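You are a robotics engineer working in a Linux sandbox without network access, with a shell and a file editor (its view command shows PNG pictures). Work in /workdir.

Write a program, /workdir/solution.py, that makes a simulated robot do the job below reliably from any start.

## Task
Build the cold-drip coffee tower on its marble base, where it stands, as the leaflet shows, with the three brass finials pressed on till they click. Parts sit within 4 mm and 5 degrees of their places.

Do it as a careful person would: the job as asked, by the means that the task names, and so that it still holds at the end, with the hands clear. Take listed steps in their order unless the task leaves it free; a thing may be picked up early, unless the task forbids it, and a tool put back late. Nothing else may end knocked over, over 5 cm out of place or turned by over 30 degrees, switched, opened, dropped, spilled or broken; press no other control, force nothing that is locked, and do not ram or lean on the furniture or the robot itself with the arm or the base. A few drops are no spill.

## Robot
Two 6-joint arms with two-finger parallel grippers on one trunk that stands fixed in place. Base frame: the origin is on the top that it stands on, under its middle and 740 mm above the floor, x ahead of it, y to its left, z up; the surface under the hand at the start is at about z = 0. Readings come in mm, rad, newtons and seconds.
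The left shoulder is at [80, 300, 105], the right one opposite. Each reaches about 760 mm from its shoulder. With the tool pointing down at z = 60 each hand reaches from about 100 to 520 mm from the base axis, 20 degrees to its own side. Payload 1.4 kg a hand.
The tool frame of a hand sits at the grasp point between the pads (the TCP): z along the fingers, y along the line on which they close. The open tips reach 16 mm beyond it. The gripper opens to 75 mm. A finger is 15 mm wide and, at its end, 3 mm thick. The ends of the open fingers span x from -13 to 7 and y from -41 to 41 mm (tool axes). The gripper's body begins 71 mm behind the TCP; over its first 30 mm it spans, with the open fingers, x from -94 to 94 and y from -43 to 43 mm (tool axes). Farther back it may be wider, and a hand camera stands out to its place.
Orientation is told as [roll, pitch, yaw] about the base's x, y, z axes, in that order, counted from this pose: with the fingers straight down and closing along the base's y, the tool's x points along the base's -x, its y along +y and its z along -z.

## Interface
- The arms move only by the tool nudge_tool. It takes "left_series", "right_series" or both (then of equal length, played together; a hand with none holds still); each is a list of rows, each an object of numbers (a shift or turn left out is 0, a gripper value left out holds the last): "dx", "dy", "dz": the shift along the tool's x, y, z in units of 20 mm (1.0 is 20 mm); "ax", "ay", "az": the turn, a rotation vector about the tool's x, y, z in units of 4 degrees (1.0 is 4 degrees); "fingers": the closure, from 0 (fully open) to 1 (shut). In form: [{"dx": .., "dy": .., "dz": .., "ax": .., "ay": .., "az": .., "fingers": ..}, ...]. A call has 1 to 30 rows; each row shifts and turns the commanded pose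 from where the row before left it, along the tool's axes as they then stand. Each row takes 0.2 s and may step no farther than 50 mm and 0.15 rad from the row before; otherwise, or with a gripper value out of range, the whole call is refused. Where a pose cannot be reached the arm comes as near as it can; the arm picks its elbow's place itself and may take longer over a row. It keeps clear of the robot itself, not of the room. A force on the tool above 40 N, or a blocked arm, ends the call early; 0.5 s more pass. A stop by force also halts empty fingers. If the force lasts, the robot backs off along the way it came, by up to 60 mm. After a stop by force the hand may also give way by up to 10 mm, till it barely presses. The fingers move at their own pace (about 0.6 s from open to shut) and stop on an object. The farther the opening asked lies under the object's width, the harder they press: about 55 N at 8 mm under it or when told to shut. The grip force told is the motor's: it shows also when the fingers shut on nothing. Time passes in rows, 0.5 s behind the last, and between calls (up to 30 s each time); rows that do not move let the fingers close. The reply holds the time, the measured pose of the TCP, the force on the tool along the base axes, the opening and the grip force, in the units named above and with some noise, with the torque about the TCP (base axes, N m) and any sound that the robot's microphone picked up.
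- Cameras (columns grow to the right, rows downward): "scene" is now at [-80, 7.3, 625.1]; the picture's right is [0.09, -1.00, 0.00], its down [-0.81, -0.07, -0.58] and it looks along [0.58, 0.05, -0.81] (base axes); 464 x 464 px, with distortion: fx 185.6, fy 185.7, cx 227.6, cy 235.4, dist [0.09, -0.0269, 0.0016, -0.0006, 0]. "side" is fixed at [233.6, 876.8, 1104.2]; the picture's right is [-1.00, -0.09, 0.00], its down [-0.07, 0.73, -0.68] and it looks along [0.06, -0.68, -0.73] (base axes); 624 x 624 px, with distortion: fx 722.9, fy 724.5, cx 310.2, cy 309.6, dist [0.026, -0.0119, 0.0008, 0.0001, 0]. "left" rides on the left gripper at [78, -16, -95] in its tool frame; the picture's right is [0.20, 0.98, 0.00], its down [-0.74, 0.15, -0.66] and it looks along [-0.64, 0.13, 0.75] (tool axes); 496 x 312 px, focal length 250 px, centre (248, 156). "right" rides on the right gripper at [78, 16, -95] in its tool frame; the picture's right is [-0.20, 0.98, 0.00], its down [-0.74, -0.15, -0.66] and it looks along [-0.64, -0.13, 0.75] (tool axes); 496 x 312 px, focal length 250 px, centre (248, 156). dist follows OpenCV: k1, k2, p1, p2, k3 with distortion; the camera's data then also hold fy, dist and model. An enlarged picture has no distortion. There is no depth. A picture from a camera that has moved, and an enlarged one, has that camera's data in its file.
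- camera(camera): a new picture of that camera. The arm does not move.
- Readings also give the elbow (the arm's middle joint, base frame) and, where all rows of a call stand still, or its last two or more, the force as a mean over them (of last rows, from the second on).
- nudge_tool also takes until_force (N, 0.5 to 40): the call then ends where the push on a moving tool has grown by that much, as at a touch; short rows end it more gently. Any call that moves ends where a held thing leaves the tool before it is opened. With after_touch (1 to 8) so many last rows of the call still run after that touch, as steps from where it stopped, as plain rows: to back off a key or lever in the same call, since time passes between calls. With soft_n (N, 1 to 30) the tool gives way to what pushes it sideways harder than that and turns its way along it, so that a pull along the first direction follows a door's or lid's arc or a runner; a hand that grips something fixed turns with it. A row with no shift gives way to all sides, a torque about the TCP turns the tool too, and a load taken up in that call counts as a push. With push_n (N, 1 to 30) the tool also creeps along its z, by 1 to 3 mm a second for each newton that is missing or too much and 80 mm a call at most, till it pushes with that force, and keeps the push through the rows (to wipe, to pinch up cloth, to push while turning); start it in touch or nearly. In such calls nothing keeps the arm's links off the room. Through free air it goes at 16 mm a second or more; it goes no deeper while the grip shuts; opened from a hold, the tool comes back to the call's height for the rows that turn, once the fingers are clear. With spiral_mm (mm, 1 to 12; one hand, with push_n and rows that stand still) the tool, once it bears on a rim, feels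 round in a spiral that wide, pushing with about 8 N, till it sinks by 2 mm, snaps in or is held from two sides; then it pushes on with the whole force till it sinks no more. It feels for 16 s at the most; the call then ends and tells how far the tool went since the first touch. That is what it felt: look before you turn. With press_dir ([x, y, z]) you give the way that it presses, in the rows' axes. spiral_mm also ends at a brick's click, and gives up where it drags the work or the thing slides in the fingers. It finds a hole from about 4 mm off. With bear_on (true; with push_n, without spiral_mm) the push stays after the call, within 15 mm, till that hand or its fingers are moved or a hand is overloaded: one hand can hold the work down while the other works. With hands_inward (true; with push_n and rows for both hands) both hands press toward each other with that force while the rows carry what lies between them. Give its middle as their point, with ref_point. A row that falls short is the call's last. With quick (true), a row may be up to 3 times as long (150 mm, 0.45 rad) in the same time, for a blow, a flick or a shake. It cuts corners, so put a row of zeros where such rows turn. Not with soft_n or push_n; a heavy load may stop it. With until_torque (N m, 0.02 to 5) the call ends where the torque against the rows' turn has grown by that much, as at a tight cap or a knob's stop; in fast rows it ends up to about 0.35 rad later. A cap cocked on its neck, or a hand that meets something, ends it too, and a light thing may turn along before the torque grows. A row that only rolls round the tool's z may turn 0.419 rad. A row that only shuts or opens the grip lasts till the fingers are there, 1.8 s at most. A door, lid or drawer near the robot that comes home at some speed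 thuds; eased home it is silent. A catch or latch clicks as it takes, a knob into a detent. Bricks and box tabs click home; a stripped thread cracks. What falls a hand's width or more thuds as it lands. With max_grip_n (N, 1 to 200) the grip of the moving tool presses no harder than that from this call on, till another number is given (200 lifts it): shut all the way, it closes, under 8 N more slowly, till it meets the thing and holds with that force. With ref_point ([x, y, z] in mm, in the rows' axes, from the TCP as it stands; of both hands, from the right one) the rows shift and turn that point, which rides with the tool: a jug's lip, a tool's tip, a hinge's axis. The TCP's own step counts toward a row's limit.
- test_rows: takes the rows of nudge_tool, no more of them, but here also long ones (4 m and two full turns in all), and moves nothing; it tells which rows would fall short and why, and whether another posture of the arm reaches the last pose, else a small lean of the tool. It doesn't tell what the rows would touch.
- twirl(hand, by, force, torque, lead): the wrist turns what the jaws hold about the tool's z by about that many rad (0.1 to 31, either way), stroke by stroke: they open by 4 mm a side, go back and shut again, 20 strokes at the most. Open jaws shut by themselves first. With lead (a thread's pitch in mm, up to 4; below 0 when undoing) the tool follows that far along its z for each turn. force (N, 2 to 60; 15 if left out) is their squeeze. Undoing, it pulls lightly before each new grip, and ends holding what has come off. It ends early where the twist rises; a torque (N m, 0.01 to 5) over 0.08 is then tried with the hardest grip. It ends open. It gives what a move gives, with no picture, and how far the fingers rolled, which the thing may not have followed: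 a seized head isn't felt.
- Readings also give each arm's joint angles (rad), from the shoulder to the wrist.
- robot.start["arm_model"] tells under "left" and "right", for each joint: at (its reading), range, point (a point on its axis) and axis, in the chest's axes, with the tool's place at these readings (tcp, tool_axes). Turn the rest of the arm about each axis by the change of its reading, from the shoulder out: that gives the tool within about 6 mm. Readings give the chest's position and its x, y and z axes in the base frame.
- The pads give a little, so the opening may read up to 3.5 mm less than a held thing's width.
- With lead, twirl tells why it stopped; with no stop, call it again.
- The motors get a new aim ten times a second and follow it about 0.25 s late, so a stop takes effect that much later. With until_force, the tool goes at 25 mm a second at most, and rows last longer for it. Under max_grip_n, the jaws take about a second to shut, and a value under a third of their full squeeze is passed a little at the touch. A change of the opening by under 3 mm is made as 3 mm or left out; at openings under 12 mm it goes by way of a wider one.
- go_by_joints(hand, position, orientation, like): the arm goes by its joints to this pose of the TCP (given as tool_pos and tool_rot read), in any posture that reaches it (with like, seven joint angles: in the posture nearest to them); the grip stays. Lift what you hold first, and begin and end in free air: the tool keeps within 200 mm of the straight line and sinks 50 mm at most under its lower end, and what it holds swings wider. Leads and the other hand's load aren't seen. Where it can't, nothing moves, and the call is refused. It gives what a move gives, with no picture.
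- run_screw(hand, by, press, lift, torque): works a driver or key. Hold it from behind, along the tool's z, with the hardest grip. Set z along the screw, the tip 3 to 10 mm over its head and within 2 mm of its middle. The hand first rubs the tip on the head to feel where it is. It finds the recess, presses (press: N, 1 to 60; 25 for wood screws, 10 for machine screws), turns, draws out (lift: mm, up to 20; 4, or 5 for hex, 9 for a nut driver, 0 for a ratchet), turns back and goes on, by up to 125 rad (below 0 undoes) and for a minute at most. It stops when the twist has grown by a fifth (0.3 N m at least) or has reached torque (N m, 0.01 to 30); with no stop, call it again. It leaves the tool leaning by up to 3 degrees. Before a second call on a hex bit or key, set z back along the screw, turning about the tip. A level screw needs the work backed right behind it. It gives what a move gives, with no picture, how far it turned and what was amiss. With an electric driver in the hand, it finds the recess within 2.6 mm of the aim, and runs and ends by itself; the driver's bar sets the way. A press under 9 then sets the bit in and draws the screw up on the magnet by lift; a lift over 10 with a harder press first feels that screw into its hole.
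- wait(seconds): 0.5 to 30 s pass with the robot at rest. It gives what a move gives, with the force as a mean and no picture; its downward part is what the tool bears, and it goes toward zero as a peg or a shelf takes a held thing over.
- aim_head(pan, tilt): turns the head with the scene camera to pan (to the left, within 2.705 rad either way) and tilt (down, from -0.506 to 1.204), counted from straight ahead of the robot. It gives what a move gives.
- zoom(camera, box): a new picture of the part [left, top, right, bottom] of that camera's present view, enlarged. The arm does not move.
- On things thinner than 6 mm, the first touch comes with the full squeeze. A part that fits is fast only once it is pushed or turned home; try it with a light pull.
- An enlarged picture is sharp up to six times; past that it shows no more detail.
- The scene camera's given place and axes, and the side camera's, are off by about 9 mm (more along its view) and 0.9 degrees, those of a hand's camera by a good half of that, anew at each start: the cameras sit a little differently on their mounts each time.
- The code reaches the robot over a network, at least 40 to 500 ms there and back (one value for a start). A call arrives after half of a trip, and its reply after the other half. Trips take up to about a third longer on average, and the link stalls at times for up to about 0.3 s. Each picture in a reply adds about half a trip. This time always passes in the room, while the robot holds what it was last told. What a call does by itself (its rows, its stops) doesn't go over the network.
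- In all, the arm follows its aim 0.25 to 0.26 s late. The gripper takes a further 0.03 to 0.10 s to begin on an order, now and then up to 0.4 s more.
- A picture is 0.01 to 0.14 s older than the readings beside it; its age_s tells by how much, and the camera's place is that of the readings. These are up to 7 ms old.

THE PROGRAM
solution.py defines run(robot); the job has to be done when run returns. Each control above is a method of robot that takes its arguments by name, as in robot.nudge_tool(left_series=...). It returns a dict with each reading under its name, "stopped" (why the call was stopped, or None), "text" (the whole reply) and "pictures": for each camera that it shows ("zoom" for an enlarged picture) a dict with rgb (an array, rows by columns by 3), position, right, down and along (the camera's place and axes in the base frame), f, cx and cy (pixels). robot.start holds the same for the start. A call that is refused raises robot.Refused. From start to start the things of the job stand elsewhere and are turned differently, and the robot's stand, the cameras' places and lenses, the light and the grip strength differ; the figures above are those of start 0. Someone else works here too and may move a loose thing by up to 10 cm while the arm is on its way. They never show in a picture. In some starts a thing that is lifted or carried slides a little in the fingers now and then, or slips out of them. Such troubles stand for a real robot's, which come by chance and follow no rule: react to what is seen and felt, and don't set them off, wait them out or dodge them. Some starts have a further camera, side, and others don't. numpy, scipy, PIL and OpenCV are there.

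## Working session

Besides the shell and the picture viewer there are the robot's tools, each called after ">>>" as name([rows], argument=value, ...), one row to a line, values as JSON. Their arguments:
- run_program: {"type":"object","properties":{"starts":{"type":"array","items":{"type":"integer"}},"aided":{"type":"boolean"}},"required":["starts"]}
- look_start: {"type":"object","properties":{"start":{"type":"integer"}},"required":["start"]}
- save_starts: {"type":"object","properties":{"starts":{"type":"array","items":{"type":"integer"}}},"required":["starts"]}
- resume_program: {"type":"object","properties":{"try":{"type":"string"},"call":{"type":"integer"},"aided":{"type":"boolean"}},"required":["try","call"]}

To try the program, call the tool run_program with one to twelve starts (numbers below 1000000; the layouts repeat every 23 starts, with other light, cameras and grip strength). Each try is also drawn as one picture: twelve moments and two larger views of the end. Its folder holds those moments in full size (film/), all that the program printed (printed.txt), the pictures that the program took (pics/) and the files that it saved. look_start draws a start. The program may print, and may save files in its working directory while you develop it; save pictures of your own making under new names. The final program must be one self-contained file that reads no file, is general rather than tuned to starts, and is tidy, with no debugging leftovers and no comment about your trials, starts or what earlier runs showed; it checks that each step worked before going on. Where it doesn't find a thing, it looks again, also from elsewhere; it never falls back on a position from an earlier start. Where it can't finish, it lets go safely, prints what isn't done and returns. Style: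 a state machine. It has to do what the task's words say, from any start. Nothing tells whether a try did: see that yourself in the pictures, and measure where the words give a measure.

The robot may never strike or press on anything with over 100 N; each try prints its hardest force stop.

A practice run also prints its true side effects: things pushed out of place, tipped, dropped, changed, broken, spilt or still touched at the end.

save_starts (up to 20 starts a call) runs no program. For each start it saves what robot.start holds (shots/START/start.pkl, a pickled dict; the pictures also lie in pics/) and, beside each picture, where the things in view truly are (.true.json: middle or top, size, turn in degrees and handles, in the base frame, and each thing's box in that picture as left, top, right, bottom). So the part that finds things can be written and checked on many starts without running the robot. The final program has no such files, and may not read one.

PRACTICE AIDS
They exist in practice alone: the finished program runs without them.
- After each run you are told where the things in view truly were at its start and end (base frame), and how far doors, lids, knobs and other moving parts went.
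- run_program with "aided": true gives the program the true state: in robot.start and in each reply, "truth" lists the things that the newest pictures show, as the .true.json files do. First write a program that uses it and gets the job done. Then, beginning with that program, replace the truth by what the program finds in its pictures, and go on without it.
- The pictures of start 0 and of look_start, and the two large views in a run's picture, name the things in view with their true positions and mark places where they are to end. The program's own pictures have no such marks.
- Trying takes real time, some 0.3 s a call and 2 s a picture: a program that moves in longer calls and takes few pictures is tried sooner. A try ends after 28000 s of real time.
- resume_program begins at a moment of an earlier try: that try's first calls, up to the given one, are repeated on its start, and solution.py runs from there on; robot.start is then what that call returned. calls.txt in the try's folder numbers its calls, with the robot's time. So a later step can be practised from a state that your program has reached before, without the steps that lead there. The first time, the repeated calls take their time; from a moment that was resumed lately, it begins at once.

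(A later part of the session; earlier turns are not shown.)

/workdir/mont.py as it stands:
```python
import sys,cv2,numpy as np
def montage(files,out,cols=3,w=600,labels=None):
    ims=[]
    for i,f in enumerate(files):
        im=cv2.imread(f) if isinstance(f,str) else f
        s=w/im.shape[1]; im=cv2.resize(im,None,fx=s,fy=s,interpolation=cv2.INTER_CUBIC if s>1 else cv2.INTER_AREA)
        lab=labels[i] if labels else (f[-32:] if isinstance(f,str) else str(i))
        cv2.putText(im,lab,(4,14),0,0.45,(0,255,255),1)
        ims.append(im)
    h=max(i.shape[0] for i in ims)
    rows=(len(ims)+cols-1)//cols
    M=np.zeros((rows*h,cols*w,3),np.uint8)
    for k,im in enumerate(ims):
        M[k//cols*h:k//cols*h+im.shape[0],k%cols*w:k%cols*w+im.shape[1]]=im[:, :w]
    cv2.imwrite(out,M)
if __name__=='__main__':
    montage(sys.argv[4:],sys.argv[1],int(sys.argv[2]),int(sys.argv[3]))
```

>>> run_program(starts=[171,172,173,174,175,176,177,178,179,180,181,182])

```text
start 171: the program ran to its end; ended at 1688 s after 769 calls; force stops 0; side effects: none; picture: runs/030_start171/film.png
truly, at the start (base frame, mm): long post middle [308.0, 142.0, 79.0], turned -90.0 degrees; short post middle [308.0, -142.0, 71.0], turned -90.0 degrees; long post middle [362.0, 142.0, 79.0], turned -90.0 degrees; short post middle [362.0, -142.0, 71.0], turned -90.0 degrees; long post middle [416.0, 142.0, 79.0], turned -90.0 degrees; short post middle [416.0, -142.0, 71.0], turned -90.0 degrees; round shelf middle [360.0, 272.0, 25.0], turned -90.0 degrees; round shelf middle [360.0, -272.0, 25.0], turned -90.0 degrees; carafe middle [508.0, 160.0, 54.0], turned -90.0 degrees; brew cup middle [508.0, 255.0, 59.0], turned -90.0 degrees; water tank middle [508.0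, -160.0, 68.0], turned -90.0 degrees; filter disc middle [532.0, 368.0, 32.0], turned -125.0 degrees; drip screen middle [538.0, -336.0, 19.0], turned 93.0 degrees; tank lid middle [508.0, -249.0, 25.0], turned -90.0 degrees; brass finial middle [236.0, 12.0, 11.0], turned 68.0 degrees; brass finial middle [192.0, 167.0, 11.0], turned 60.0 degrees
truly, at the end (base frame, mm): long post middle [492.0, 0.0, 99.0], turned -89.0 degrees; short post middle [492.0, -1.0, 221.0], turned -75.0 degrees; long post middle [399.0, -54.0, 99.0], turned -90.0 degrees; short post middle [319.0, -133.0, 17.0], turned -144.0 degrees; long post middle [399.0, 54.0, 99.0], turned -120.0 degrees; short post middle [399.0, 53.0, 221.0], turned -91.0 degrees; round shelf middle [360.0, 272.0, 25.0], turned -90.0 degrees; round shelf middle [430.0, 0.0, 153.0], turned -90.0 degrees; carafe middle [429.0, 1.0, 74.0], turned -61.0 degrees; brew cup middle [429.0, -1.0, 171.0], turned -134.0 degrees; water tank middle [508.0, -160.0, 68.0], turned -90.0 degrees; drip screen middle [430.0, -1.0, 222.0], turned -178.0 degrees; tank lid middle [508.0, -249.0, 25.0], turned -90.0 degrees; brass finial middle [236.0, 12.0, 11.0], turned 68.0 degrees; brass finial middle [192.0, 167.0, 11.0], turned 60.0 degrees; brass finial middle [241.0, -192.0, 11.0], turned -60.0 degrees
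short post 2: the left arm was stopped on its way
short post 2: the part has slipped out of the fingers
short post 3: the fingers have missed the part
short post 3: the fingers have missed the part
short post 3: the fingers have missed the part
short post 3: the fingers have missed the part
short post 3: the fingers have missed the part
short post 3: the fingers have missed the part
short post 3: the fingers have missed the part
short post 3: the fingers have missed the part
short post 3: the fingers have missed the part
short post 3: the fingers have missed the part
Not done: short post 3, upper shelf, finial 1, finial 2, finial 3, water tank, lid

start 172: the program ran to its end; ended at 1626 s after 795 calls; force stops 0; side effects: none; picture: runs/030_start172/film.png
truly, at the start (base frame, mm): long post middle [308.0, 142.0, 79.0], turned -90.0 degrees; short post middle [308.0, -142.0, 71.0], turned -90.0 degrees; long post middle [362.0, 142.0, 79.0], turned -90.0 degrees; short post middle [362.0, -142.0, 71.0], turned -90.0 degrees; long post middle [416.0, 142.0, 79.0], turned -90.0 degrees; short post middle [416.0, -142.0, 71.0], turned -90.0 degrees; round shelf middle [360.0, 272.0, 25.0], turned -90.0 degrees; round shelf middle [360.0, -272.0, 25.0], turned -90.0 degrees; carafe middle [508.0, 160.0, 54.0], turned -90.0 degrees; brew cup middle [508.0, 255.0, 59.0], turned -90.0 degrees; water tank middle [508.0, -160.0, 68.0], turned -90.0 degrees; filter disc middle [483.0, 357.0, 32.0], turned -6.0 degrees; drip screen middle [518.0, -329.0, 19.0], turned 171.0 degrees; tank lid middle [638.0, -249.0, 17.0], turned 84.0 degrees; brass finial middle [234.0, -21.0, 11.0], turned -87.0 degrees; brass finial middle [230.0, 159.0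, 11.0], turned -72.0 degrees
truly, at the end (base frame, mm): long post middle [492.0, 0.0, 99.0], turned -90.0 degrees; short post middle [492.0, 0.0, 221.0], turned -60.0 degrees; long post middle [399.0, -54.0, 99.0], turned -149.0 degrees; short post middle [399.0, 54.0, 221.0], turned -105.0 degrees; long post middle [399.0, 54.0, 99.0], turned -121.0 degrees; short post middle [400.0, -53.0, 221.0], turned -59.0 degrees; round shelf middle [430.0, -1.0, 153.0], turned -90.0 degrees; round shelf middle [430.0, 0.0, 268.0], turned -90.0 degrees; carafe middle [429.0, -1.0, 74.0], turned -61.0 degrees; brew cup middle [430.0, -1.0, 171.0], turned -120.0 degrees; water tank middle [429.0, 1.0, 295.0], turned -76.0 degrees; filter disc middle [429.0, -1.0, 186.0], turned -51.0 degrees; drip screen middle [429.0, -1.0, 222.0], turned -100.0 degrees; tank lid middle [428.0, 1.0, 359.0], turned 115.0 degrees; brass finial middle [492.0, 0.0, 286.0], turned -103.0 degrees; brass finial middle [400.0, -53.0, 286.0], turned -120.0 degrees
The tower is built.

start 173: the program ran to its end; ended at 1817 s after 895 calls; force stops 0; side effects: none; picture: runs/030_start173/film.png
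truly, at the start (base frame, mm): long post middle [308.0, 142.0, 79.0], turned -90.0 degrees; short post middle [308.0, -142.0, 71.0], turned -90.0 degrees; long post middle [362.0, 142.0, 79.0], turned -90.0 degrees; short post middle [362.0, -142.0, 71.0], turned -90.0 degrees; long post middle [416.0, 142.0, 79.0], turned -90.0 degrees; short post middle [416.0, -142.0, 71.0], turned -90.0 degrees; round shelf middle [360.0, 272.0, 25.0], turned -90.0 degrees; round shelf middle [360.0, -272.0, 25.0], turned -90.0 degrees; carafe middle [508.0, 160.0, 54.0], turned -90.0 degrees; brew cup middle [508.0, 255.0, 59.0], turned -90.0 degrees; water tank middle [508.0, -160.0, 68.0], turned -90.0 degrees; filter disc middle [538.0, 334.0, 32.0], turned -123.0 degrees; drip screen middle [508.0, -338.0, 19.0], turned -90.0 degrees; tank lid middle [634.0, -235.0, 17.0], turned 174.0 degrees; brass finial middle [236.0, 44.0, 11.0], turned -99.0 degrees; brass finial middle [243.0, 95.0, 11.0], turned 133.0 degrees
truly, at the end (base frame, mm): long post middle [492.0, 0.0, 99.0], turned -89.0 degrees; short post middle [492.0, 0.0, 221.0], turned -75.0 degrees; long post middle [399.0, -54.0, 99.0], turned -89.0 degrees; short post middle [398.0, 53.0, 221.0], turned -91.0 degrees; long post middle [399.0, 54.0, 99.0], turned -120.0 degrees; short post middle [399.0, -54.0, 221.0], turned -65.0 degrees; round shelf middle [430.0, 0.0, 153.0], turned -90.0 degrees; round shelf middle [429.0, 0.0, 268.0], turned -90.0 degrees; carafe middle [430.0, -2.0, 74.0], turned -60.0 degrees; brew cup middle [429.0, 1.0, 171.0], turned -118.0 degrees; water tank middle [430.0, 0.0, 295.0], turned -61.0 degrees; drip screen middle [429.0, 1.0, 222.0], turned -79.0 degrees; tank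 lid middle [429.0, 0.0, 359.0], turned -171.0 degrees; brass finial middle [492.0, 0.0, 286.0], turned -103.0 degrees; brass finial middle [398.0, 53.0, 286.0], turned 105.0 degrees; brass finial middle [399.0, -54.0, 286.0], turned 108.0 degrees
drip screen: the part is not where it was
finial 3: the right arm was stopped on its way
finial 3: the part has slipped out of the fingers
finial 3: the right arm was stopped on its way
finial 3: the part has slipped out of the fingers
The tower is built.

start 174: the program ran to its end; ended at 1677 s after 858 calls; force stops 0; side effects: none; picture: runs/030_start174/film.png
truly, at the start (base frame, mm): long post middle [308.0, 192.0, 79.0], turned -90.0 degrees; short post middle [308.0, -92.0, 71.0], turned -90.0 degrees; long post middle [362.0, 192.0, 79.0], turned -90.0 degrees; short post middle [362.0, -92.0, 71.0], turned -90.0 degrees; long post middle [416.0, 192.0, 79.0], turned -90.0 degrees; short post middle [416.0, -92.0, 71.0], turned -90.0 degrees; round shelf middle [360.0, 322.0, 25.0], turned -90.0 degrees; round shelf middle [360.0, -222.0, 25.0], turned -90.0 degrees; carafe middle [508.0, 210.0, 54.0], turned -90.0 degrees; brew cup middle [508.0, 305.0, 59.0], turned -90.0 degrees; water tank middle [508.0, -110.0, 68.0], turned -90.0 degrees; filter disc middle [498.0, 412.0, 32.0], turned 72.0 degrees; drip screen middle [508.0, -288.0, 19.0], turned -90.0 degrees; tank lid middle [627.0, -211.0, 17.0], turned 12.0 degrees; brass finial middle [223.0, 226.0, 11.0], turned -63.0 degrees; brass finial middle [241.0, 167.0, 11.0], turned -21.0 degrees
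truly, at the end (base frame, mm): long post middle [492.0, 50.0, 99.0], turned -105.0 degrees; short post middle [492.0, 50.0, 221.0], turned -77.0 degrees; long post middle [399.0, -4.0, 99.0], turned -135.0 degrees; short post middle [399.0, 103.0, 221.0], turned -75.0 degrees; long post middle [399.0, 104.0, 99.0], turned -106.0 degrees; short post middle [399.0, -4.0, 221.0], turned -59.0 degrees; round shelf middle [430.0, 50.0, 153.0], turned -90.0 degrees; round shelf middle [429.0, 49.0, 268.0], turned -90.0 degrees; carafe middle [429.0, 49.0, 74.0], turned -75.0 degrees; brew cup middle [429.0, 49.0, 171.0], turned -120.0 degrees; water tank middle [429.0, 49.0, 295.0], turned -59.0 degrees; filter disc middle [430.0, 49.0, 186.0], turned 27.0 degrees; drip screen middle [429.0, 49.0, 222.0], turned 15.0 degrees; tank lid middle [429.0, 49.0, 359.0], turned -2.0 degrees; brass finial middle [399.0, -4.0, 286.0], turned 122.0 degrees; brass finial middle [399.0, 103.0, 286.0], turned -149.0 degrees
The tower is built.

start 175: the program ran to its end; ended at 1946 s after 925 calls; force stops 0; side effects: none; picture: runs/030_start175/film.png
truly, at the start (base frame, mm): long post middle [308.0, 142.0, 79.0], turned -90.0 degrees; short post middle [308.0, -142.0, 71.0], turned -90.0 degrees; long post middle [362.0, 142.0, 79.0], turned -90.0 degrees; short post middle [362.0, -142.0, 71.0], turned -90.0 degrees; long post middle [416.0, 142.0, 79.0], turned -90.0 degrees; short post middle [416.0, -142.0, 71.0], turned -90.0 degrees; round shelf middle [360.0, 272.0, 25.0], turned -90.0 degrees; round shelf middle [360.0, -272.0, 25.0], turned -90.0 degrees; carafe middle [508.0, 160.0, 54.0], turned -90.0 degrees; brew cup middle [508.0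, 255.0, 59.0], turned -90.0 degrees; water tank middle [508.0, -160.0, 68.0], turned -90.0 degrees; filter disc middle [508.0, 338.0, 32.0], turned -90.0 degrees; drip screen middle [499.0, -298.0, 19.0], turned 0.0 degrees; tank lid middle [628.0, -233.0, 17.0], turned -88.0 degrees; brass finial middle [252.0, 62.0, 11.0], turned -59.0 degrees; brass finial middle [230.0, 219.0, 11.0], turned -157.0 degrees
truly, at the end (base frame, mm): long post middle [492.0, 0.0, 99.0], turned -86.0 degrees; short post middle [493.0, 0.0, 221.0], turned -74.0 degrees; long post middle [399.0, -54.0, 99.0], turned -105.0 degrees; short post middle [399.0, 54.0, 221.0], turned -104.0 degrees; long post middle [399.0, 54.0, 99.0], turned -116.0 degrees; short post middle [399.0, -53.0, 221.0], turned -91.0 degrees; round shelf middle [430.0, 0.0, 268.0], turned -90.0 degrees; round shelf middle [429.0, 0.0, 153.0], turned -90.0 degrees; carafe middle [429.0, -1.0, 74.0], turned -61.0 degrees; brew cup middle [429.0, -1.0, 171.0], turned -137.0 degrees; water tank middle [430.0, 1.0, 295.0], turned -59.0 degrees; filter disc middle [430.0, -1.0, 186.0], turned -135.0 degrees; drip screen middle [429.0, 0.0, 222.0], turned 45.0 degrees; tank lid middle [430.0, 0.0, 359.0], turned -57.0 degrees; brass finial middle [399.0, -53.0, 286.0], turned -105.0 degrees; brass finial middle [493.0, 0.0, 286.0], turned 106.0 degrees
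The tower is built.

start 176: the program ran to its end; ended at 1616 s after 877 calls; force stops 0; side effects: none; picture: runs/030_start176/film.png
truly, at the start (base frame, mm): long post middle [308.0, 192.0, 79.0], turned -90.0 degrees; short post middle [308.0, -92.0, 71.0], turned -90.0 degrees; long post middle [362.0, 192.0, 79.0], turned -90.0 degrees; short post middle [362.0, -92.0, 71.0], turned -90.0 degrees; long post middle [416.0, 192.0, 79.0], turned -90.0 degrees; short post middle [416.0, -92.0, 71.0], turned -90.0 degrees; round shelf middle [360.0, 322.0, 25.0], turned -90.0 degrees; round shelf middle [360.0, -222.0, 25.0], turned -90.0 degrees; carafe middle [512.0, 192.0, 54.0], turned 165.0 degrees; brew cup middle [508.0, 305.0, 59.0], turned -90.0 degrees; water tank middle [508.0, -110.0, 68.0], turned -90.0 degrees; filter disc middle [530.0, 417.0, 32.0], turned -163.0 degrees; drip screen middle [489.0, -282.0, 19.0], turned 10.0 degrees; tank lid middle [550.0, -195.0, 25.0], turned -105.0 degrees; brass finial middle [231.0, 278.0, 11.0], turned 129.0 degrees; brass finial middle [267.0, 165.0, 13.0], turned 135.0 degrees
truly, at the end (base frame, mm): long post middle [492.0, 50.0, 99.0], turned -106.0 degrees; short post middle [493.0, 50.0, 221.0], turned -90.0 degrees; long post middle [399.0, -4.0, 99.0], turned -103.0 degrees; short post middle [400.0, 104.0, 221.0], turned -90.0 degrees; long post middle [399.0, 104.0, 99.0], turned -106.0 degrees; short post middle [400.0, -3.0, 221.0], turned -59.0 degrees; round shelf middle [431.0, 49.0, 153.0], turned -90.0 degrees; round shelf middle [430.0, 50.0, 268.0], turned -90.0 degrees; carafe middle [430.0, 48.0, 74.0], turned -179.0 degrees; brew cup middle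 [431.0, 48.0, 171.0], turned -120.0 degrees; water tank middle [429.0, 50.0, 295.0], turned -59.0 degrees; drip screen middle [430.0, 48.0, 222.0], turned 115.0 degrees; tank lid middle [429.0, 51.0, 359.0], turned -120.0 degrees; brass finial middle [493.0, 50.0, 286.0], turned 106.0 degrees; brass finial middle [400.0, -3.0, 286.0], turned -102.0 degrees; brass finial middle [400.0, 104.0, 286.0], turned 177.0 degrees
finial 3: the part does not lie as it did
The tower is built.

start 177: the program ran to its end; ended at 1672 s after 788 calls; force stops 0; side effects: none; picture: runs/030_start177/film.png
truly, at the start (base frame, mm): long post middle [308.0, 142.0, 79.0], turned -90.0 degrees; short post middle [308.0, -142.0, 71.0], turned -90.0 degrees; long post middle [362.0, 142.0, 79.0], turned -90.0 degrees; short post middle [362.0, -142.0, 71.0], turned -90.0 degrees; long post middle [416.0, 142.0, 79.0], turned -90.0 degrees; short post middle [416.0, -142.0, 71.0], turned -90.0 degrees; round shelf middle [360.0, 272.0, 25.0], turned -90.0 degrees; round shelf middle [360.0, -272.0, 25.0], turned -90.0 degrees; carafe middle [508.0, 160.0, 54.0], turned -90.0 degrees; brew cup middle [508.0, 255.0, 59.0], turned -90.0 degrees; water tank middle [508.0, -160.0, 68.0], turned -90.0 degrees; filter disc middle [554.0, 328.0, 32.0], turned -116.0 degrees; drip screen middle [508.0, -338.0, 19.0], turned -90.0 degrees; tank lid middle [550.0, -252.0, 25.0], turned 125.0 degrees; brass finial middle [242.0, 118.0, 11.0], turned 113.0 degrees; brass finial middle [241.0, 44.0, 11.0], turned -4.0 degrees
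truly, at the end (base frame, mm): long post middle [492.0, 0.0, 99.0], turned -89.0 degrees; short post middle [492.0, 0.0, 221.0], turned -75.0 degrees; long post middle [399.0, -54.0, 99.0], turned -89.0 degrees; short post middle [400.0, 53.0, 221.0], turned -90.0 degrees; long post middle [400.0, 54.0, 99.0], turned -120.0 degrees; short post middle [400.0, -54.0, 221.0], turned -60.0 degrees; round shelf middle [430.0, 0.0, 268.0], turned -90.0 degrees; round shelf middle [430.0, 0.0, 153.0], turned -90.0 degrees; carafe middle [429.0, -1.0, 74.0], turned -61.0 degrees; water tank middle [429.0, 0.0, 295.0], turned -60.0 degrees; filter disc middle [429.0, 0.0, 186.0], turned -147.0 degrees; drip screen middle [429.0, 1.0, 222.0], turned 15.0 degrees; tank lid middle [429.0, -1.0, 359.0], turned -177.0 degrees; brass finial middle [400.0, 53.0, 286.0], turned 94.0 degrees; brass finial middle [400.0, -54.0, 286.0], turned -103.0 degrees; brass finial middle [492.0, 0.0, 286.0], turned -78.0 degrees
The tower is built.

start 178: the program ran to its end; ended at 1462 s after 792 calls; force stops 0; side effects: none; picture: runs/030_start178/film.png
truly, at the start (base frame, mm): long post middle [308.0, 142.0, 79.0], turned -90.0 degrees; short post middle [308.0, -142.0, 71.0], turned -90.0 degrees; long post middle [362.0, 142.0, 79.0], turned -90.0 degrees; short post middle [362.0, -142.0, 71.0], turned -90.0 degrees; long post middle [416.0, 142.0, 79.0], turned -90.0 degrees; short post middle [416.0, -142.0, 71.0], turned -90.0 degrees; round shelf middle [360.0, 272.0, 25.0], turned -90.0 degrees; round shelf middle [360.0, -272.0, 25.0], turned -90.0 degrees; carafe middle [508.0, 160.0, 54.0], turned -90.0 degrees; brew cup middle [508.0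, 255.0, 59.0], turned -90.0 degrees; water tank middle [508.0, -160.0, 68.0], turned -90.0 degrees; filter disc middle [489.0, 363.0, 32.0], turned -155.0 degrees; drip screen middle [508.0, -338.0, 19.0], turned -90.0 degrees; tank lid middle [604.0, -275.0, 17.0], turned 81.0 degrees; brass finial middle [270.0, 140.0, 11.0], turned 162.0 degrees; brass finial middle [240.0, 61.0, 11.0], turned 9.0 degrees
truly, at the end (base frame, mm): long post middle [492.0, 0.0, 99.0], turned -105.0 degrees; short post middle [492.0, -1.0, 221.0], turned -74.0 degrees; long post middle [399.0, -54.0, 99.0], turned -90.0 degrees; short post middle [399.0, 53.0, 221.0], turned -99.0 degrees; long post middle [399.0, 53.0, 99.0], turned -105.0 degrees; short post middle [399.0, -54.0, 221.0], turned -60.0 degrees; round shelf middle [430.0, 0.0, 153.0], turned -90.0 degrees; round shelf middle [429.0, -1.0, 268.0], turned -90.0 degrees; carafe middle [430.0, -2.0, 74.0], turned -62.0 degrees; brew cup middle [429.0, -1.0, 171.0], turned -133.0 degrees; water tank middle [429.0, 0.0, 295.0], turned -59.0 degrees; filter disc middle [428.0, 0.0, 186.0], turned 161.0 degrees; drip screen middle [429.0, 0.0, 222.0], turned 15.0 degrees; tank lid middle [429.0, -1.0, 359.0], turned 111.0 degrees; brass finial middle [399.0, 53.0, 286.0], turned 100.0 degrees; brass finial middle [492.0, -1.0, 286.0], turned 103.0 degrees
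The tower is built.

start 179: the program ran to its end; ended at 1901 s after 923 calls; force stops 0; side effects: none; picture: runs/030_start179/film.png
truly, at the start (base frame, mm): long post middle [258.0, 242.0, 79.0], turned -90.0 degrees; short post middle [258.0, -42.0, 71.0], turned -90.0 degrees; long post middle [324.0, 234.0, 79.0], turned -89.0 degrees; short post middle [312.0, -42.0, 71.0], turned -90.0 degrees; long post middle [366.0, 242.0, 79.0], turned -90.0 degrees; short post middle [366.0, -42.0, 71.0], turned -90.0 degrees; round shelf middle [310.0, 372.0, 25.0], turned -90.0 degrees; round shelf middle [310.0, -172.0, 25.0], turned -90.0 degrees; carafe middle [458.0, 260.0, 54.0], turned -90.0 degrees; brew cup middle [458.0, 355.0, 59.0], turned -90.0 degrees; water tank middle [458.0, -60.0, 68.0], turned -90.0 degrees; filter disc middle [472.0, 456.0, 32.0], turned -124.0 degrees; drip screen middle [456.0, -182.0, 19.0], turned -178.0 degrees; tank lid middle [580.0, -151.0, 17.0], turned 132.0 degrees; brass finial middle [180.0, 208.0, 11.0], turned -153.0 degrees; brass finial middle [185.0, 168.0, 11.0], turned 17.0 degrees
truly, at the end (base frame, mm): long post middle [349.0, 46.0, 99.0], turned -148.0 degrees; short post middle [442.0, 101.0, 221.0], turned -75.0 degrees; long post middle [442.0, 101.0, 99.0], turned -119.0 degrees; short post middle [348.0, 153.0, 221.0], turned -89.0 degrees; long post middle [348.0, 153.0, 99.0], turned -105.0 degrees; short post middle [349.0, 47.0, 221.0], turned -58.0 degrees; round shelf middle [380.0, 100.0, 153.0], turned -89.0 degrees; round shelf middle [379.0, 100.0, 268.0], turned -90.0 degrees; carafe middle [379.0, 100.0, 74.0], turned -89.0 degrees; brew cup middle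 [380.0, 100.0, 171.0], turned -131.0 degrees; water tank middle [378.0, 99.0, 295.0], turned -60.0 degrees; filter disc middle [381.0, 99.0, 186.0], turned -169.0 degrees; drip screen middle [380.0, 100.0, 222.0], turned -71.0 degrees; tank lid middle [378.0, 99.0, 359.0], turned 117.0 degrees; brass finial middle [442.0, 101.0, 286.0], turned 117.0 degrees; brass finial middle [349.0, 47.0, 286.0], turned -27.0 degrees
brew cup: the part does not go into its place
drip screen: the right arm has no free way
drip screen: the right hand was stopped
drip screen: the part has slipped out of the fingers
The tower is built.

start 180: the program ran to its end; ended at 1508 s after 800 calls; force stops 0; side effects: none; picture: runs/030_start180/film.png
truly, at the start (base frame, mm): long post middle [308.0, 142.0, 79.0], turned -90.0 degrees; short post middle [308.0, -142.0, 71.0], turned -90.0 degrees; long post middle [362.0, 142.0, 79.0], turned -90.0 degrees; short post middle [362.0, -142.0, 71.0], turned -90.0 degrees; long post middle [416.0, 142.0, 79.0], turned -90.0 degrees; short post middle [416.0, -142.0, 71.0], turned -90.0 degrees; round shelf middle [360.0, 272.0, 25.0], turned -90.0 degrees; round shelf middle [360.0, -272.0, 25.0], turned -90.0 degrees; carafe middle [508.0, 160.0, 54.0], turned -90.0 degrees; brew cup middle [508.0, 255.0, 59.0], turned -90.0 degrees; water tank middle [508.0, -160.0, 68.0], turned -90.0 degrees; filter disc middle [485.0, 379.0, 30.0], turned 81.0 degrees; drip screen middle [508.0, -338.0, 19.0], turned -90.0 degrees; tank lid middle [538.0, -241.0, 25.0], turned 64.0 degrees; brass finial middle [224.0, 158.0, 11.0], turned -40.0 degrees; brass finial middle [227.0, 81.0, 11.0], turned 64.0 degrees
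truly, at the end (base frame, mm): long post middle [492.0, 0.0, 99.0], turned -90.0 degrees; short post middle [492.0, 0.0, 221.0], turned -78.0 degrees; long post middle [399.0, -54.0, 99.0], turned -88.0 degrees; short post middle [399.0, 53.0, 221.0], turned -89.0 degrees; long post middle [399.0, 53.0, 99.0], turned -115.0 degrees; short post middle [399.0, -54.0, 221.0], turned -60.0 degrees; round shelf middle [430.0, 0.0, 153.0], turned -90.0 degrees; round shelf middle [429.0, -1.0, 268.0], turned -90.0 degrees; carafe middle [430.0, -2.0, 74.0], turned -60.0 degrees; brew cup middle [429.0, -1.0, 171.0], turned -138.0 degrees; water tank middle [429.0, 0.0, 295.0], turned -59.0 degrees; filter disc middle [429.0, -2.0, 186.0], turned 22.0 degrees; drip screen middle [430.0, 0.0, 222.0], turned 15.0 degrees; tank lid middle [429.0, -1.0, 359.0], turned 124.0 degrees; brass finial middle [399.0, -54.0, 286.0], turned -99.0 degrees; brass finial middle [492.0, 0.0, 286.0], turned 100.0 degrees
The tower is built.

start 181: the program ran to its end; ended at 1363 s after 798 calls; force stops 0; side effects: none; picture: runs/030_start181/film.png
truly, at the start (base frame, mm): long post middle [308.0, 142.0, 79.0], turned -90.0 degrees; short post middle [308.0, -142.0, 71.0], turned -90.0 degrees; long post middle [362.0, 142.0, 79.0], turned -90.0 degrees; short post middle [362.0, -142.0, 71.0], turned -90.0 degrees; long post middle [416.0, 142.0, 79.0], turned -90.0 degrees; short post middle [416.0, -142.0, 71.0], turned -90.0 degrees; round shelf middle [360.0, 272.0, 25.0], turned -90.0 degrees; round shelf middle [360.0, -272.0, 25.0], turned -90.0 degrees; carafe middle [508.0, 160.0, 54.0], turned -90.0 degrees; brew cup middle [508.0, 255.0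, 59.0], turned -90.0 degrees; water tank middle [508.0, -160.0, 68.0], turned -90.0 degrees; filter disc middle [534.0, 339.0, 32.0], turned 171.0 degrees; drip screen middle [508.0, -338.0, 19.0], turned -90.0 degrees; tank lid middle [575.0, -255.0, 21.0], turned 167.0 degrees; brass finial middle [209.0, 143.0, 11.0], turned 96.0 degrees; brass finial middle [192.0, 80.0, 11.0], turned 162.0 degrees
truly, at the end (base frame, mm): long post middle [492.0, 0.0, 99.0], turned -89.0 degrees; short post middle [492.0, 0.0, 221.0], turned -74.0 degrees; long post middle [399.0, -54.0, 99.0], turned -89.0 degrees; short post middle [399.0, 53.0, 221.0], turned -104.0 degrees; long post middle [399.0, 53.0, 99.0], turned -106.0 degrees; short post middle [399.0, -53.0, 221.0], turned -59.0 degrees; round shelf middle [430.0, 0.0, 153.0], turned -90.0 degrees; round shelf middle [430.0, 0.0, 268.0], turned -90.0 degrees; carafe middle [431.0, -1.0, 74.0], turned -59.0 degrees; brew cup middle [429.0, -2.0, 171.0], turned -133.0 degrees; water tank middle [428.0, -1.0, 295.0], turned -61.0 degrees; filter disc middle [429.0, -2.0, 186.0], turned 126.0 degrees; drip screen middle [430.0, -1.0, 222.0], turned 15.0 degrees; tank lid middle [427.0, -1.0, 359.0], turned -147.0 degrees; brass finial middle [492.0, 0.0, 286.0], turned 106.0 degrees; brass finial middle [399.0, 53.0, 286.0], turned -55.0 degrees
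The tower is built.

start 182: the program ran to its end; ended at 1556 s after 830 calls; force stops 0; side effects: none; picture: runs/030_start182/film.png
truly, at the start (base frame, mm): long post middle [258.0, 242.0, 79.0], turned -90.0 degrees; short post middle [258.0, -42.0, 71.0], turned -90.0 degrees; long post middle [324.0, 234.0, 79.0], turned -89.0 degrees; short post middle [312.0, -42.0, 71.0], turned -90.0 degrees; long post middle [366.0, 242.0, 79.0], turned -90.0 degrees; short post middle [366.0, -42.0, 71.0], turned -90.0 degrees; round shelf middle [310.0, 372.0, 25.0], turned -90.0 degrees; round shelf middle [310.0, -172.0, 25.0], turned -90.0 degrees; carafe middle [458.0, 260.0, 54.0], turned -90.0 degrees; brew cup middle [511.0, 394.0, 45.0], turned -155.0 degrees; water tank middle [458.0, -60.0, 68.0], turned -90.0 degrees; filter disc middle [498.0, 486.0, 29.0], turned -147.0 degrees; drip screen middle [458.0, -238.0, 19.0], turned -90.0 degrees; tank lid middle [457.0, -149.0, 25.0], turned -90.0 degrees; brass finial middle [200.0, 225.0, 11.0], turned 30.0 degrees; brass finial middle [240.0, 124.0, 19.0], turned -41.0 degrees
truly, at the end (base frame, mm): long post middle [349.0, 46.0, 99.0], turned -134.0 degrees; short post middle [442.0, 100.0, 221.0], turned -76.0 degrees; long post middle [442.0, 100.0, 99.0], turned -118.0 degrees; short post middle [350.0, 153.0, 221.0], turned -84.0 degrees; long post middle [349.0, 153.0, 99.0], turned -105.0 degrees; round shelf middle [380.0, 100.0, 153.0], turned -90.0 degrees; round shelf middle [380.0, 99.0, 268.0], turned -90.0 degrees; carafe middle [381.0, 99.0, 74.0], turned -60.0 degrees; brew cup middle [379.0, 100.0, 171.0], turned 160.0 degrees; water tank middle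 [379.0, 100.0, 295.0], turned -60.0 degrees; filter disc middle [380.0, 100.0, 186.0], turned 153.0 degrees; drip screen middle [379.0, 101.0, 222.0], turned 15.0 degrees; tank lid middle [379.0, 100.0, 359.0], turned -90.0 degrees; brass finial middle [349.0, 46.0, 286.0], turned -155.0 degrees; brass finial middle [442.0, 100.0, 286.0], turned 127.0 degrees; brass finial middle [350.0, 153.0, 286.0], turned -163.0 degrees
The tower is built.
```

```bash
cd /workdir; n=$(grep -n "left the tool" runs/030_start171/log.txt | head -1 | cut -d: -f1); sed -n "$((n-14)),\$p" runs/030_start171/log.txt | grep -v "steer\|aim \|push " | cut -c1-170 | head -130
```

```text
[GRASP] t=1110 cpu=301 call=516
   v143 l lock 0.78 short:0.87
   gap 17.6 for 18.6
   v144 l lock 0.78 short:0.72
   in hand [ 1.4 -1.   2.8] [ 0.4  0.5 -0.7] gap 17.6
[CARRY] t=1126 cpu=303 call=527
   !! stopped in row 8 (left hand): the held thing left the tool; the commanded pose is now the measured one {} []
SETBACK short post 2 the left arm was stopped on its way
[RECOVER] t=1130 cpu=303 call=528
[CHOOSE] t=1132 cpu=303 call=529
[FIND] t=1132 cpu=303 call=529
   set_540 3
   trial short post [13, 18, 7, 7, 4, 15] colour 0.66 (array([ 310., -130.,   16.]), array([-0.65,  0.76, -0.04]))
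   trial short post [12, 13, 7, 4, 4, 15] colour 0.60 (array([ 323., -145.,   18.]), array([ 0.64, -0.76, -0.01]))
   trial short post [8, 9, 4, 4, 5, 12] colour 0.52 (array([ 309., -129.,   17.]), array([ 0.64, -0.75,  0.14]))
   trial short post [15, 8, 5, 4, 4, 20] colour 0.50 (array([ 310., -130.,   18.]), array([-0.64,  0.77, -0.  ]))
   v145 r lock 0.8 short:0.85
   v146 r lock 0.76 short:0.86
   v147 r lock 0.78 short:0.85
[CHOOSE] t=1167 cpu=310 call=540
short post 2 right cost 0.8 slant 55 from [ 408. -138.   71.] [0.01 0.   1.  ] rest False
[REACH] t=1167 cpu=312 call=540
   v148 r lock 0.77 marble:0.73 lid:0.77 mat:0.81 short:0.88 carafe:0.73 long:0.80 water:0.82 shelf:0.83
[GRASP] t=1187 cpu=313 call=545
   v149 r lock 0.79 short:0.88
   gap 17.6 for 18.6
   v150 r lock 0.76 short:0.74
   in hand [-0.3  0.2 -1. ] [ 0.3  0.2 -0. ] gap 17.6
[CARRY] t=1201 cpu=315 call=555
   v151 r lock 0.84 short:0.74 shelf:0.89
   v152 l lock 0.8 shelf:0.82 short:0.84 long:0.81
   offset [ 1.2 -0.2 28.5] [-0.2  0.   0.1] F [-0.35 -0.5  -0.49] doubt 0.42
[SEAT] t=1218 cpu=318 call=562
   v153 r lock 0.82 short:0.74 shelf:0.89
   v154 l lock 0.81 shelf:0.81 short:0.82
   offset [-0.1  0.4 15.9] [ 0.1  0.1 -0.1] F [ 0.37  0.22 -0.54] doubt 0.32
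   v155 r lock 0.84 short:0.75 shelf:0.88
   v156 l lock 0.82 shelf:0.80 short:0.81
   offset [1.2 1.  0.3] [ 0.3 -0.4  0. ] F [-0.09  0.1   0.68] doubt 0.30
[RELEASE] t=1234 cpu=321 call=575
[CHECK] t=1242 cpu=322 call=578
   v157 r lock 0.84 short:0.88 shelf:0.85
   v158 l lock 0.82 short:0.83 shelf:0.81
   offset [-0.9 -0.5  0.4] [ 0.1  0.5 -0. ] F [0.44 0.45 0.61] doubt 0.29
[CHOOSE] t=1243 cpu=323 call=581
short post 3 right cost 2.6 slant 60 from [ 310. -130.   17.] [-0.64  0.77 -0.  ] rest False
[REACH] t=1243 cpu=326 call=581
   v159 r lock 0.73 marble:0.75 short:0.81 finial:0.77
[GRASP] t=1263 cpu=328 call=586
   v160 r lock 0.78 short:0.80
   gap 26.7 for 18.6
SETBACK short post 3 the fingers have missed the part
[RECOVER] t=1284 cpu=328 call=596
[CHOOSE] t=1284 cpu=328 call=596
[FIND] t=1284 cpu=328 call=596
   v161 r lock 0.76 
   set_601 1
   trial short post [34, 12, 21, 14, 32, 26] colour 0.49 (array([ 309., -131.,   20.]), array([-0.65,  0.76,  0.03]))
   v162 r lock None 
[CHOOSE] t=1290 cpu=330 call=601
short post 3 right cost 2.0 slant 60 from [ 309. -131.   20.] [-0.65  0.76  0.01] rest False
[REACH] t=1290 cpu=333 call=601
   v163 r lock 0.72 marble:0.75 short:0.82 finial:0.76
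[GRASP] t=1308 cpu=334 call=606
   v164 r lock 0.79 short:0.80
   gap 26.7 for 18.6
SETBACK short post 3 the fingers have missed the part
[RECOVER] t=1326 cpu=335 call=614
[CHOOSE] t=1326 cpu=335 call=614
[FIND] t=1326 cpu=335 call=614
   v165 r lock 0.81 
   set_619 1
   trial short post [15, 31, 13, 14, 6, 24] colour 0.53 (array([ 310., -130.,   20.]), array([-0.64,  0.76, -0.01]))
   v166 r lock None 
[CHOOSE] t=1332 cpu=337 call=619
short post 3 right cost 2.0 slant 60 from [ 310. -130.   20.] [-0.64  0.76 -0.01] rest False
[REACH] t=1332 cpu=339 call=619
   v167 r lock 0.77 marble:0.72 short:0.82 finial:0.77
[GRASP] t=1354 cpu=340 call=625
   v168 r lock 0.8 short:0.81
   gap 26.9 for 18.6
SETBACK short post 3 the fingers have missed the part
[RECOVER] t=1374 cpu=341 call=634
[CHOOSE] t=1374 cpu=341 call=634
[FIND] t=1374 cpu=341 call=634
   v169 r lock 0.79 
   set_639 1
   trial short post [25, 25, 19, 35, 6, 25] colour 0.46 (array([ 307., -129.,   20.]), array([-0.63,  0.78,  0.01]))
   v170 r lock None 
[CHOOSE] t=1382 cpu=344 call=639
short post 3 right cost 1.9 slant 60 from [ 306. -129.   20.] [-0.63  0.78  0.01] rest False
[REACH] t=1382 cpu=346 call=639
   v171 r lock 0.62 marble:0.77 short:0.82 finial:0.79
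[GRASP] t=1400 cpu=347 call=644
   v172 r lock 0.8 short:0.82
   gap 26.9 for 18.6
SETBACK short post 3 the fingers have missed the part
[RECOVER] t=1420 cpu=348 call=654
[CHOOSE] t=1420 cpu=348 call=654
[FIND] t=1420 cpu=348 call=654
   v173 r lock 0.77 
   set_659 1
   trial short post [27, 26, 21, 16, 12, 21] colour 0.45 (array([ 309., -132.,   19.]), array([-0.62,  0.78,  0.  ]))
   v174 r lock None 
[CHOOSE] t=1428 cpu=351 call=659
short post 3 right cost 2.1 slant 60 from [ 309. -133.   19.] [-0.62  0.79 -0.  ] rest False
[REACH] t=1428 cpu=354 call=659
   v175 r lock 0.66 marble:0.75 short:0.82 finial:0.77
[GRASP] t=1448 cpu=355 call=664
   v176 r lock 0.8 short:0.81
   gap 26.9 for 18.6
SETBACK short post 3 the fingers have missed the part
[RECOVER] t=1465 cpu=355 call=672
[CHOOSE] t=1465 cpu=355 call=672
[FIND] t=1465 cpu=355 call=672
   v177 r lock 0.76 
   set_677 1
   trial short post [33, 22, 12, 12, 3, 25] colour 0.48 (array([ 309., -130.,   19.]), array([-0.63,  0.77,  0.03]))
   v178 r lock None 
[CHOOSE] t=1471 cpu=356 call=677
short post 3 right cost 2.1 slant 60 from [ 309. -130.   19.] [-0.62  0.78  0.01] rest False
[REACH] t=1471 cpu=358 call=677
   v179 r lock 0.75 marble:0.75 short:0.83 finial:0.77
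[GRASP] t=1487 cpu=358 call=682
   v180 r lock 0.8 short:0.81
   gap 26.9 for 18.6
SETBACK short post 3 the fingers have missed the part
[RECOVER] t=1506 cpu=358 call=691
[CHOOSE] t=1506 cpu=358 call=691
[FIND] t=1506 cpu=358 call=691
```

```bash
cd /workdir && python mont.py v/m1.png 3 600 runs/030_start171/v145.jpg runs/030_start171/v159.jpg runs/030_start171/v160.jpg runs/030_start171/v162.jpg runs/030_start171/v163.jpg runs/030_start171/v164.jpg; n=$(grep -n " v159 " runs/030_start171/log.txt | cut -d: -f1); sed -n "$n,$((n+16))p" runs/030_start171/log.txt
```

```text
   v159 r lock 0.73 marble:0.75 short:0.81 finial:0.77
[GRASP] t=1263 cpu=328 call=586
   steer [-5.2  6.5 -0.4] [0.9 0.1 0.6]
   steer [-0.2 -0.1 -0.5] [ 0.3  0.2 -0.3]
   steer [  7.4  -9.  -21.5] [ 0.3  0.2 -0.3]
   v160 r lock 0.78 short:0.80
   steer [  5.6  -8.  -15.4] [-0.1 -0.  -0.4]
   steer [ 2.8 -3.9 -8.1] [-0.  -0.1 -0.3]
   steer [-0.3  1.4 -3.2] [-0.1 -0.   0.3]
   gap 26.7 for 18.6
SETBACK short post 3 the fingers have missed the part
[RECOVER] t=1284 cpu=328 call=596
[CHOOSE] t=1284 cpu=328 call=596
[FIND] t=1284 cpu=328 call=596
   v161 r lock 0.76 
   set_601 1
   trial short post [34, 12, 21, 14, 32, 26] colour 0.49 (array([ 309., -131.,   20.]), array([-0.65,  0.76,  0.03]))
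```

View /workdir/v/m1.png

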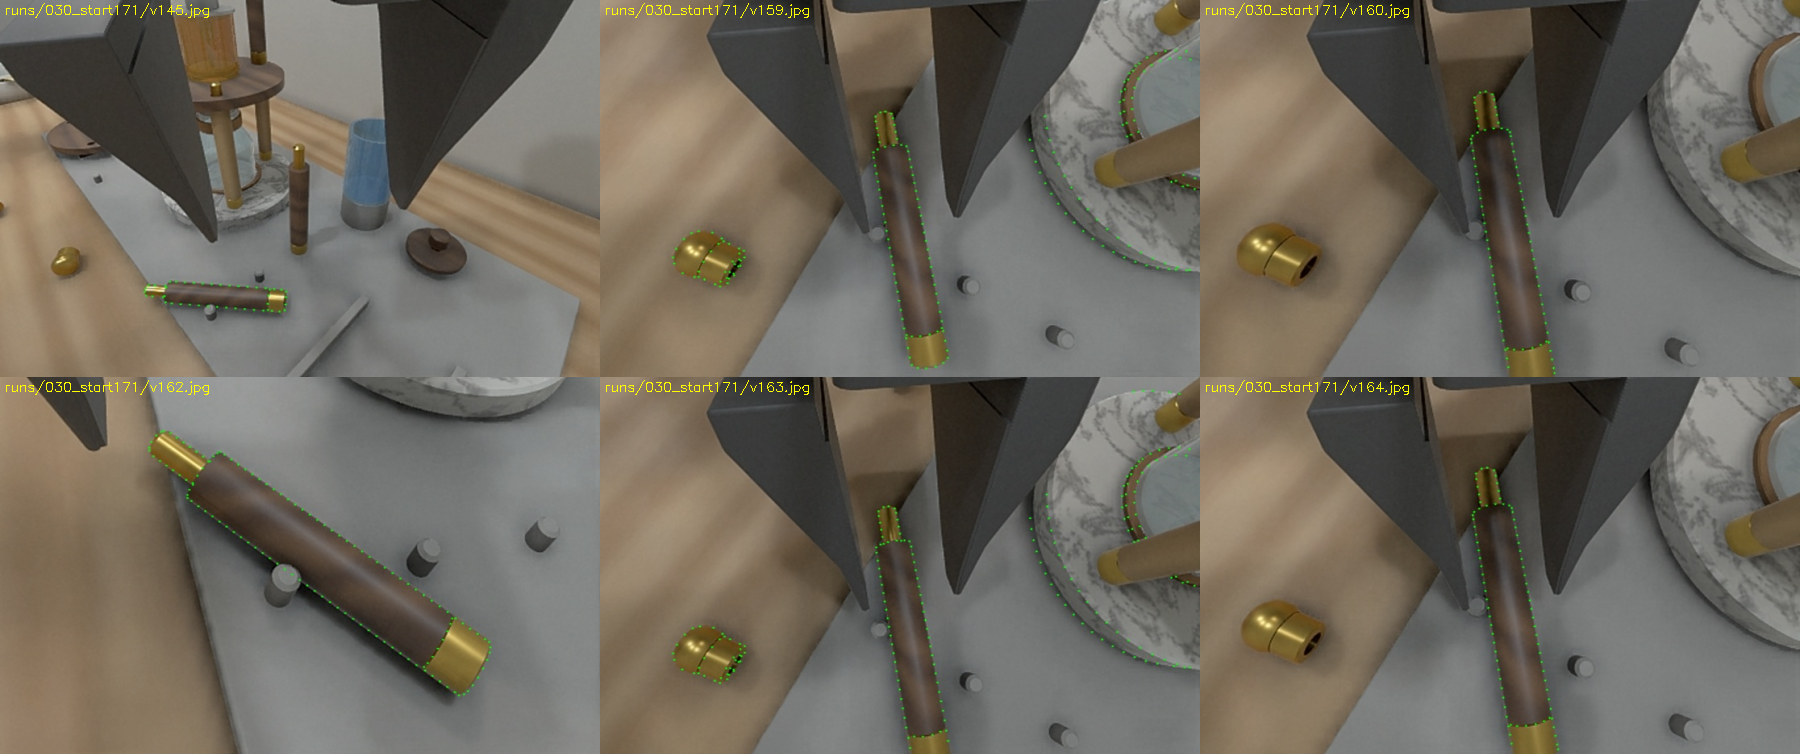

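```bash
cd /workdir && n=$(grep -n "SETBACK brew cup" runs/030_start179/log.txt | head -1 | cut -d: -f1); sed -n "$((n-16)),$((n))p" runs/030_start179/log.txt | cut -c1-150; n=$(grep -n "no free way" runs/030_start179/log.txt | head -1 | cut -d: -f1); sed -n "$((n-8)),$((n+62))p" runs/030_start179/log.txt | cut -c1-150
```

```text
   v103 l lock 0.81 brew:0.78 shelf:0.85
   v104 r lock 0.78 brew:0.79 shelf:0.75 long:0.83 long:0.82
   offset [-0.   0.8 38.1] [0.2 0.1 0.1] F [ 0.33 -0.47 -0.28] doubt 0.25
   steer [-0.1 -0.6 -3.1] [-0.2 -0.1 -0.1]
   steer [-0.4 -0.7 -0.3] [-0.2 -0.  -0. ]
   steer [-0.6 -0.1  0.2] [-0.1 -0.   0. ]
   aim 29.8 reads [ 0.3  0.3 30.6] [-0.1 -0.1  0. ] F [ 1.2 -0.8 -0.6]
   aim 24.8 reads [ 0.1 -0.2 25.7] [-0.2 -0.2  0.1] F [ 0.8 -0.2  0.3]
   aim 12.8 reads [ 0.   0.1 13.7] [-0.2 -0.2  0.1] F [ 0.6 -0.8  0.2]
   aim 0.8 reads [ 3.2 -1.5  8.5] [-0.8 -1.2  0.2] F [-0.6  0.   0.3]
   push 2.5 reads [-1.8  0.2  7.2] [0.4 0.6 0.2] F [-0.2 -0.2  1.6]
   push 0.75 reads [-2.3  0.4  7.4] [0.3 0.6 0. ] F [-0.6 -0.4 -0.6]
   push 1.5 reads [-2.3 -0.2  7.4] [0.3 0.3 0.1] F [-0.5  0.3 -0.4]
   push 3 reads [-2.7  0.7  7.2] [0.4 0.5 0.1] F [0.  1.  1.4]
   push 4.5 reads [-2.6  1.2  6.9] [0.6 0.5 0.1] F [ 0.2 -0.1  3.3]
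   push 6 reads [-2.6  1.5  6.4] [0.7 0.9 0.1] F [-0.1 -0.3  5.4]
SETBACK brew cup the part does not go into its place
[RELEASE] t=979 cpu=282 call=444
[CHECK] t=985 cpu=282 call=447
   v125 l lock 0.79 brew:0.79 shelf:0.85 filter:0.85
   v126 r lock 0.82 brew:0.81 shelf:0.86 long:0.82 long:0.85
   offset [ 0.  -0.   0.7] [0. 0. 0.] F [-0.58  0.29 -0.74] doubt 1.34
[CHOOSE] t=986 cpu=283 call=450
drip screen right cost 3.1 slant 45 from [ 462. -188.   19.] [ 0.01 -0.    1.  ] rest False
[REACH] t=986 cpu=284 call=450
SETBACK drip screen the right arm has no free way
[RECOVER] t=1000 cpu=294 call=453
[CHOOSE] t=1000 cpu=294 call=453
drip screen right cost 3.1 slant 45 from [ 462. -188.   19.] [ 0.01 -0.    1.  ] rest False
[REACH] t=1000 cpu=294 call=453
   v127 r lock 0.75 drip:0.78 lid:0.79 shelf:0.85 water:0.85
[GRASP] t=1015 cpu=295 call=456
   steer [ 0.7  0.7 -2.1] [-0.2 -0.2 -0.1]
   steer [  6.8   0.7 -25.3] [-0.2 -0.2 -0.1]
   v128 r lock 0.79 drip:0.75
   steer [  3.7  -0.  -15. ] [-0.  -0.3  0.1]
   steer [-0.1 -0.9 -0.4] [0.  0.2 0.2]
   gap 28.6 for 30
   steer [ 0.  0. 19.] [0. 0. 0.]
   !! stopped in row 5 (right hand): the held thing left the tool; the commanded pose is now the measured one {} []
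SETBACK drip screen the right hand was stopped
[RECOVER] t=1025 cpu=296 call=462
[CHOOSE] t=1027 cpu=296 call=463
[FIND] t=1027 cpu=296 call=463
   set_473 3
   holder drip screen 0
   holder drip screen 0
   trial drip screen [20, 14, 21, 21, 20] colour 0.29 (array([ 461., -187.,   18.]), array([ 0., -0.,  1.]))
   v129 r lock 0.78 drip:0.81
   v130 r lock 0.78 drip:0.81
   v131 r lock 0.8 drip:0.79
[CHOOSE] t=1048 cpu=301 call=473
drip screen right cost 3.2 slant 45 from [ 461. -187.   18.] [-0.  0.  1.] rest False
[REACH] t=1048 cpu=302 call=473
   v132 r lock 0.75 drip:0.79 shelf:0.83 lid:0.75 water:0.80
[GRASP] t=1070 cpu=307 call=479
   steer [ 5.5 -6.8 -2.1] [-0.2 -0.1 -0.1]
   steer [-0.4 -1.1  0.3] [-0.3  0.3 -0. ]
   steer [ -3.6   4.2 -22.9] [-0.3  0.3 -0. ]
   v133 r lock 0.76 drip:0.75
   steer [ -2.3   4.2 -17.2] [-0.3  0.2 -0.2]
   steer [-0.3 -0.8 -0.3] [-0.3  0.1 -0.1]
   gap 28.6 for 30
   steer [ 0.  0. 19.] [0. 0. 0.]
   steer [1.1 0.7 4.4] [ 0.5 -0.8  0.1]
   v134 r lock 0.75 drip:0.72
   in hand [ 0.3 -0.2  0.7] [ 0.5 -0.  -0.3] gap 28.6
[CARRY] t=1082 cpu=310 call=488
   v135 r lock 0.8 drip:0.80 brew:0.78 shelf:0.86
   v136 l lock 0.81 drip:0.80 brew:0.82 shelf:0.85 long:0.82 long:0.77
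   offset [-0.4  0.5 19.8] [-0.5  0.  -0.1] F [-0.4  -0.79 -1.06] doubt 0.28
[SEAT] t=1105 cpu=316 call=496
   steer [ 0.3 -0.8 -8.9] [ 0.5 -0.   0.1]
   steer [-0.5  0.3  4.5] [ 0.5 -0.5  0.1]
   v137 r lock 0.8 drip:0.80 brew:0.78 shelf:0.86
   v138 l lock 0.8 drip:0.77 brew:0.81 shelf:0.85 long:0.82 long:0.77
   offset [-1.7  0.6 10.2] [-0.1  0.3  0.1] F [-0.17 -0.2  -0.84] doubt 0.22
   steer [ 1.6 -0.7 -2.2] [ 0.1 -0.3 -0.1]
   steer [ 0.1  0.7 -0.3] [ 0.1  0.1 -0.1]
   steer [ 0.2 -0.2 -0.4] [-0.1  0.2 -0.2]
   aim 3.4 reads [-0.2 -0.3  3.2] [ 0.  -0.1 -0.1] F [1.5 1.3 1.1]
   aim -1.8 reads [ 1.   0.4 -0.5] [ 0.2 -0.3 -0. ] F [ 0.5  1.1 -0.5]
   v139 r lock 0.84 drip:0.79 shelf:0.88 brew:0.81
   v140 l lock 0.8 drip:0.77 shelf:0.85 brew:0.83 long:0.84 long:0.82
   offset [ 0.   0.9 -0.4] [ 0.3 -0.2  0.1] F [0.81 1.1  0.43] doubt 0.25
[RELEASE] t=1120 cpu=321 call=508
[CHECK] t=1128 cpu=321 call=511
   v141 r lock 0.82 drip:0.85 shelf:0.85 brew:0.77
```

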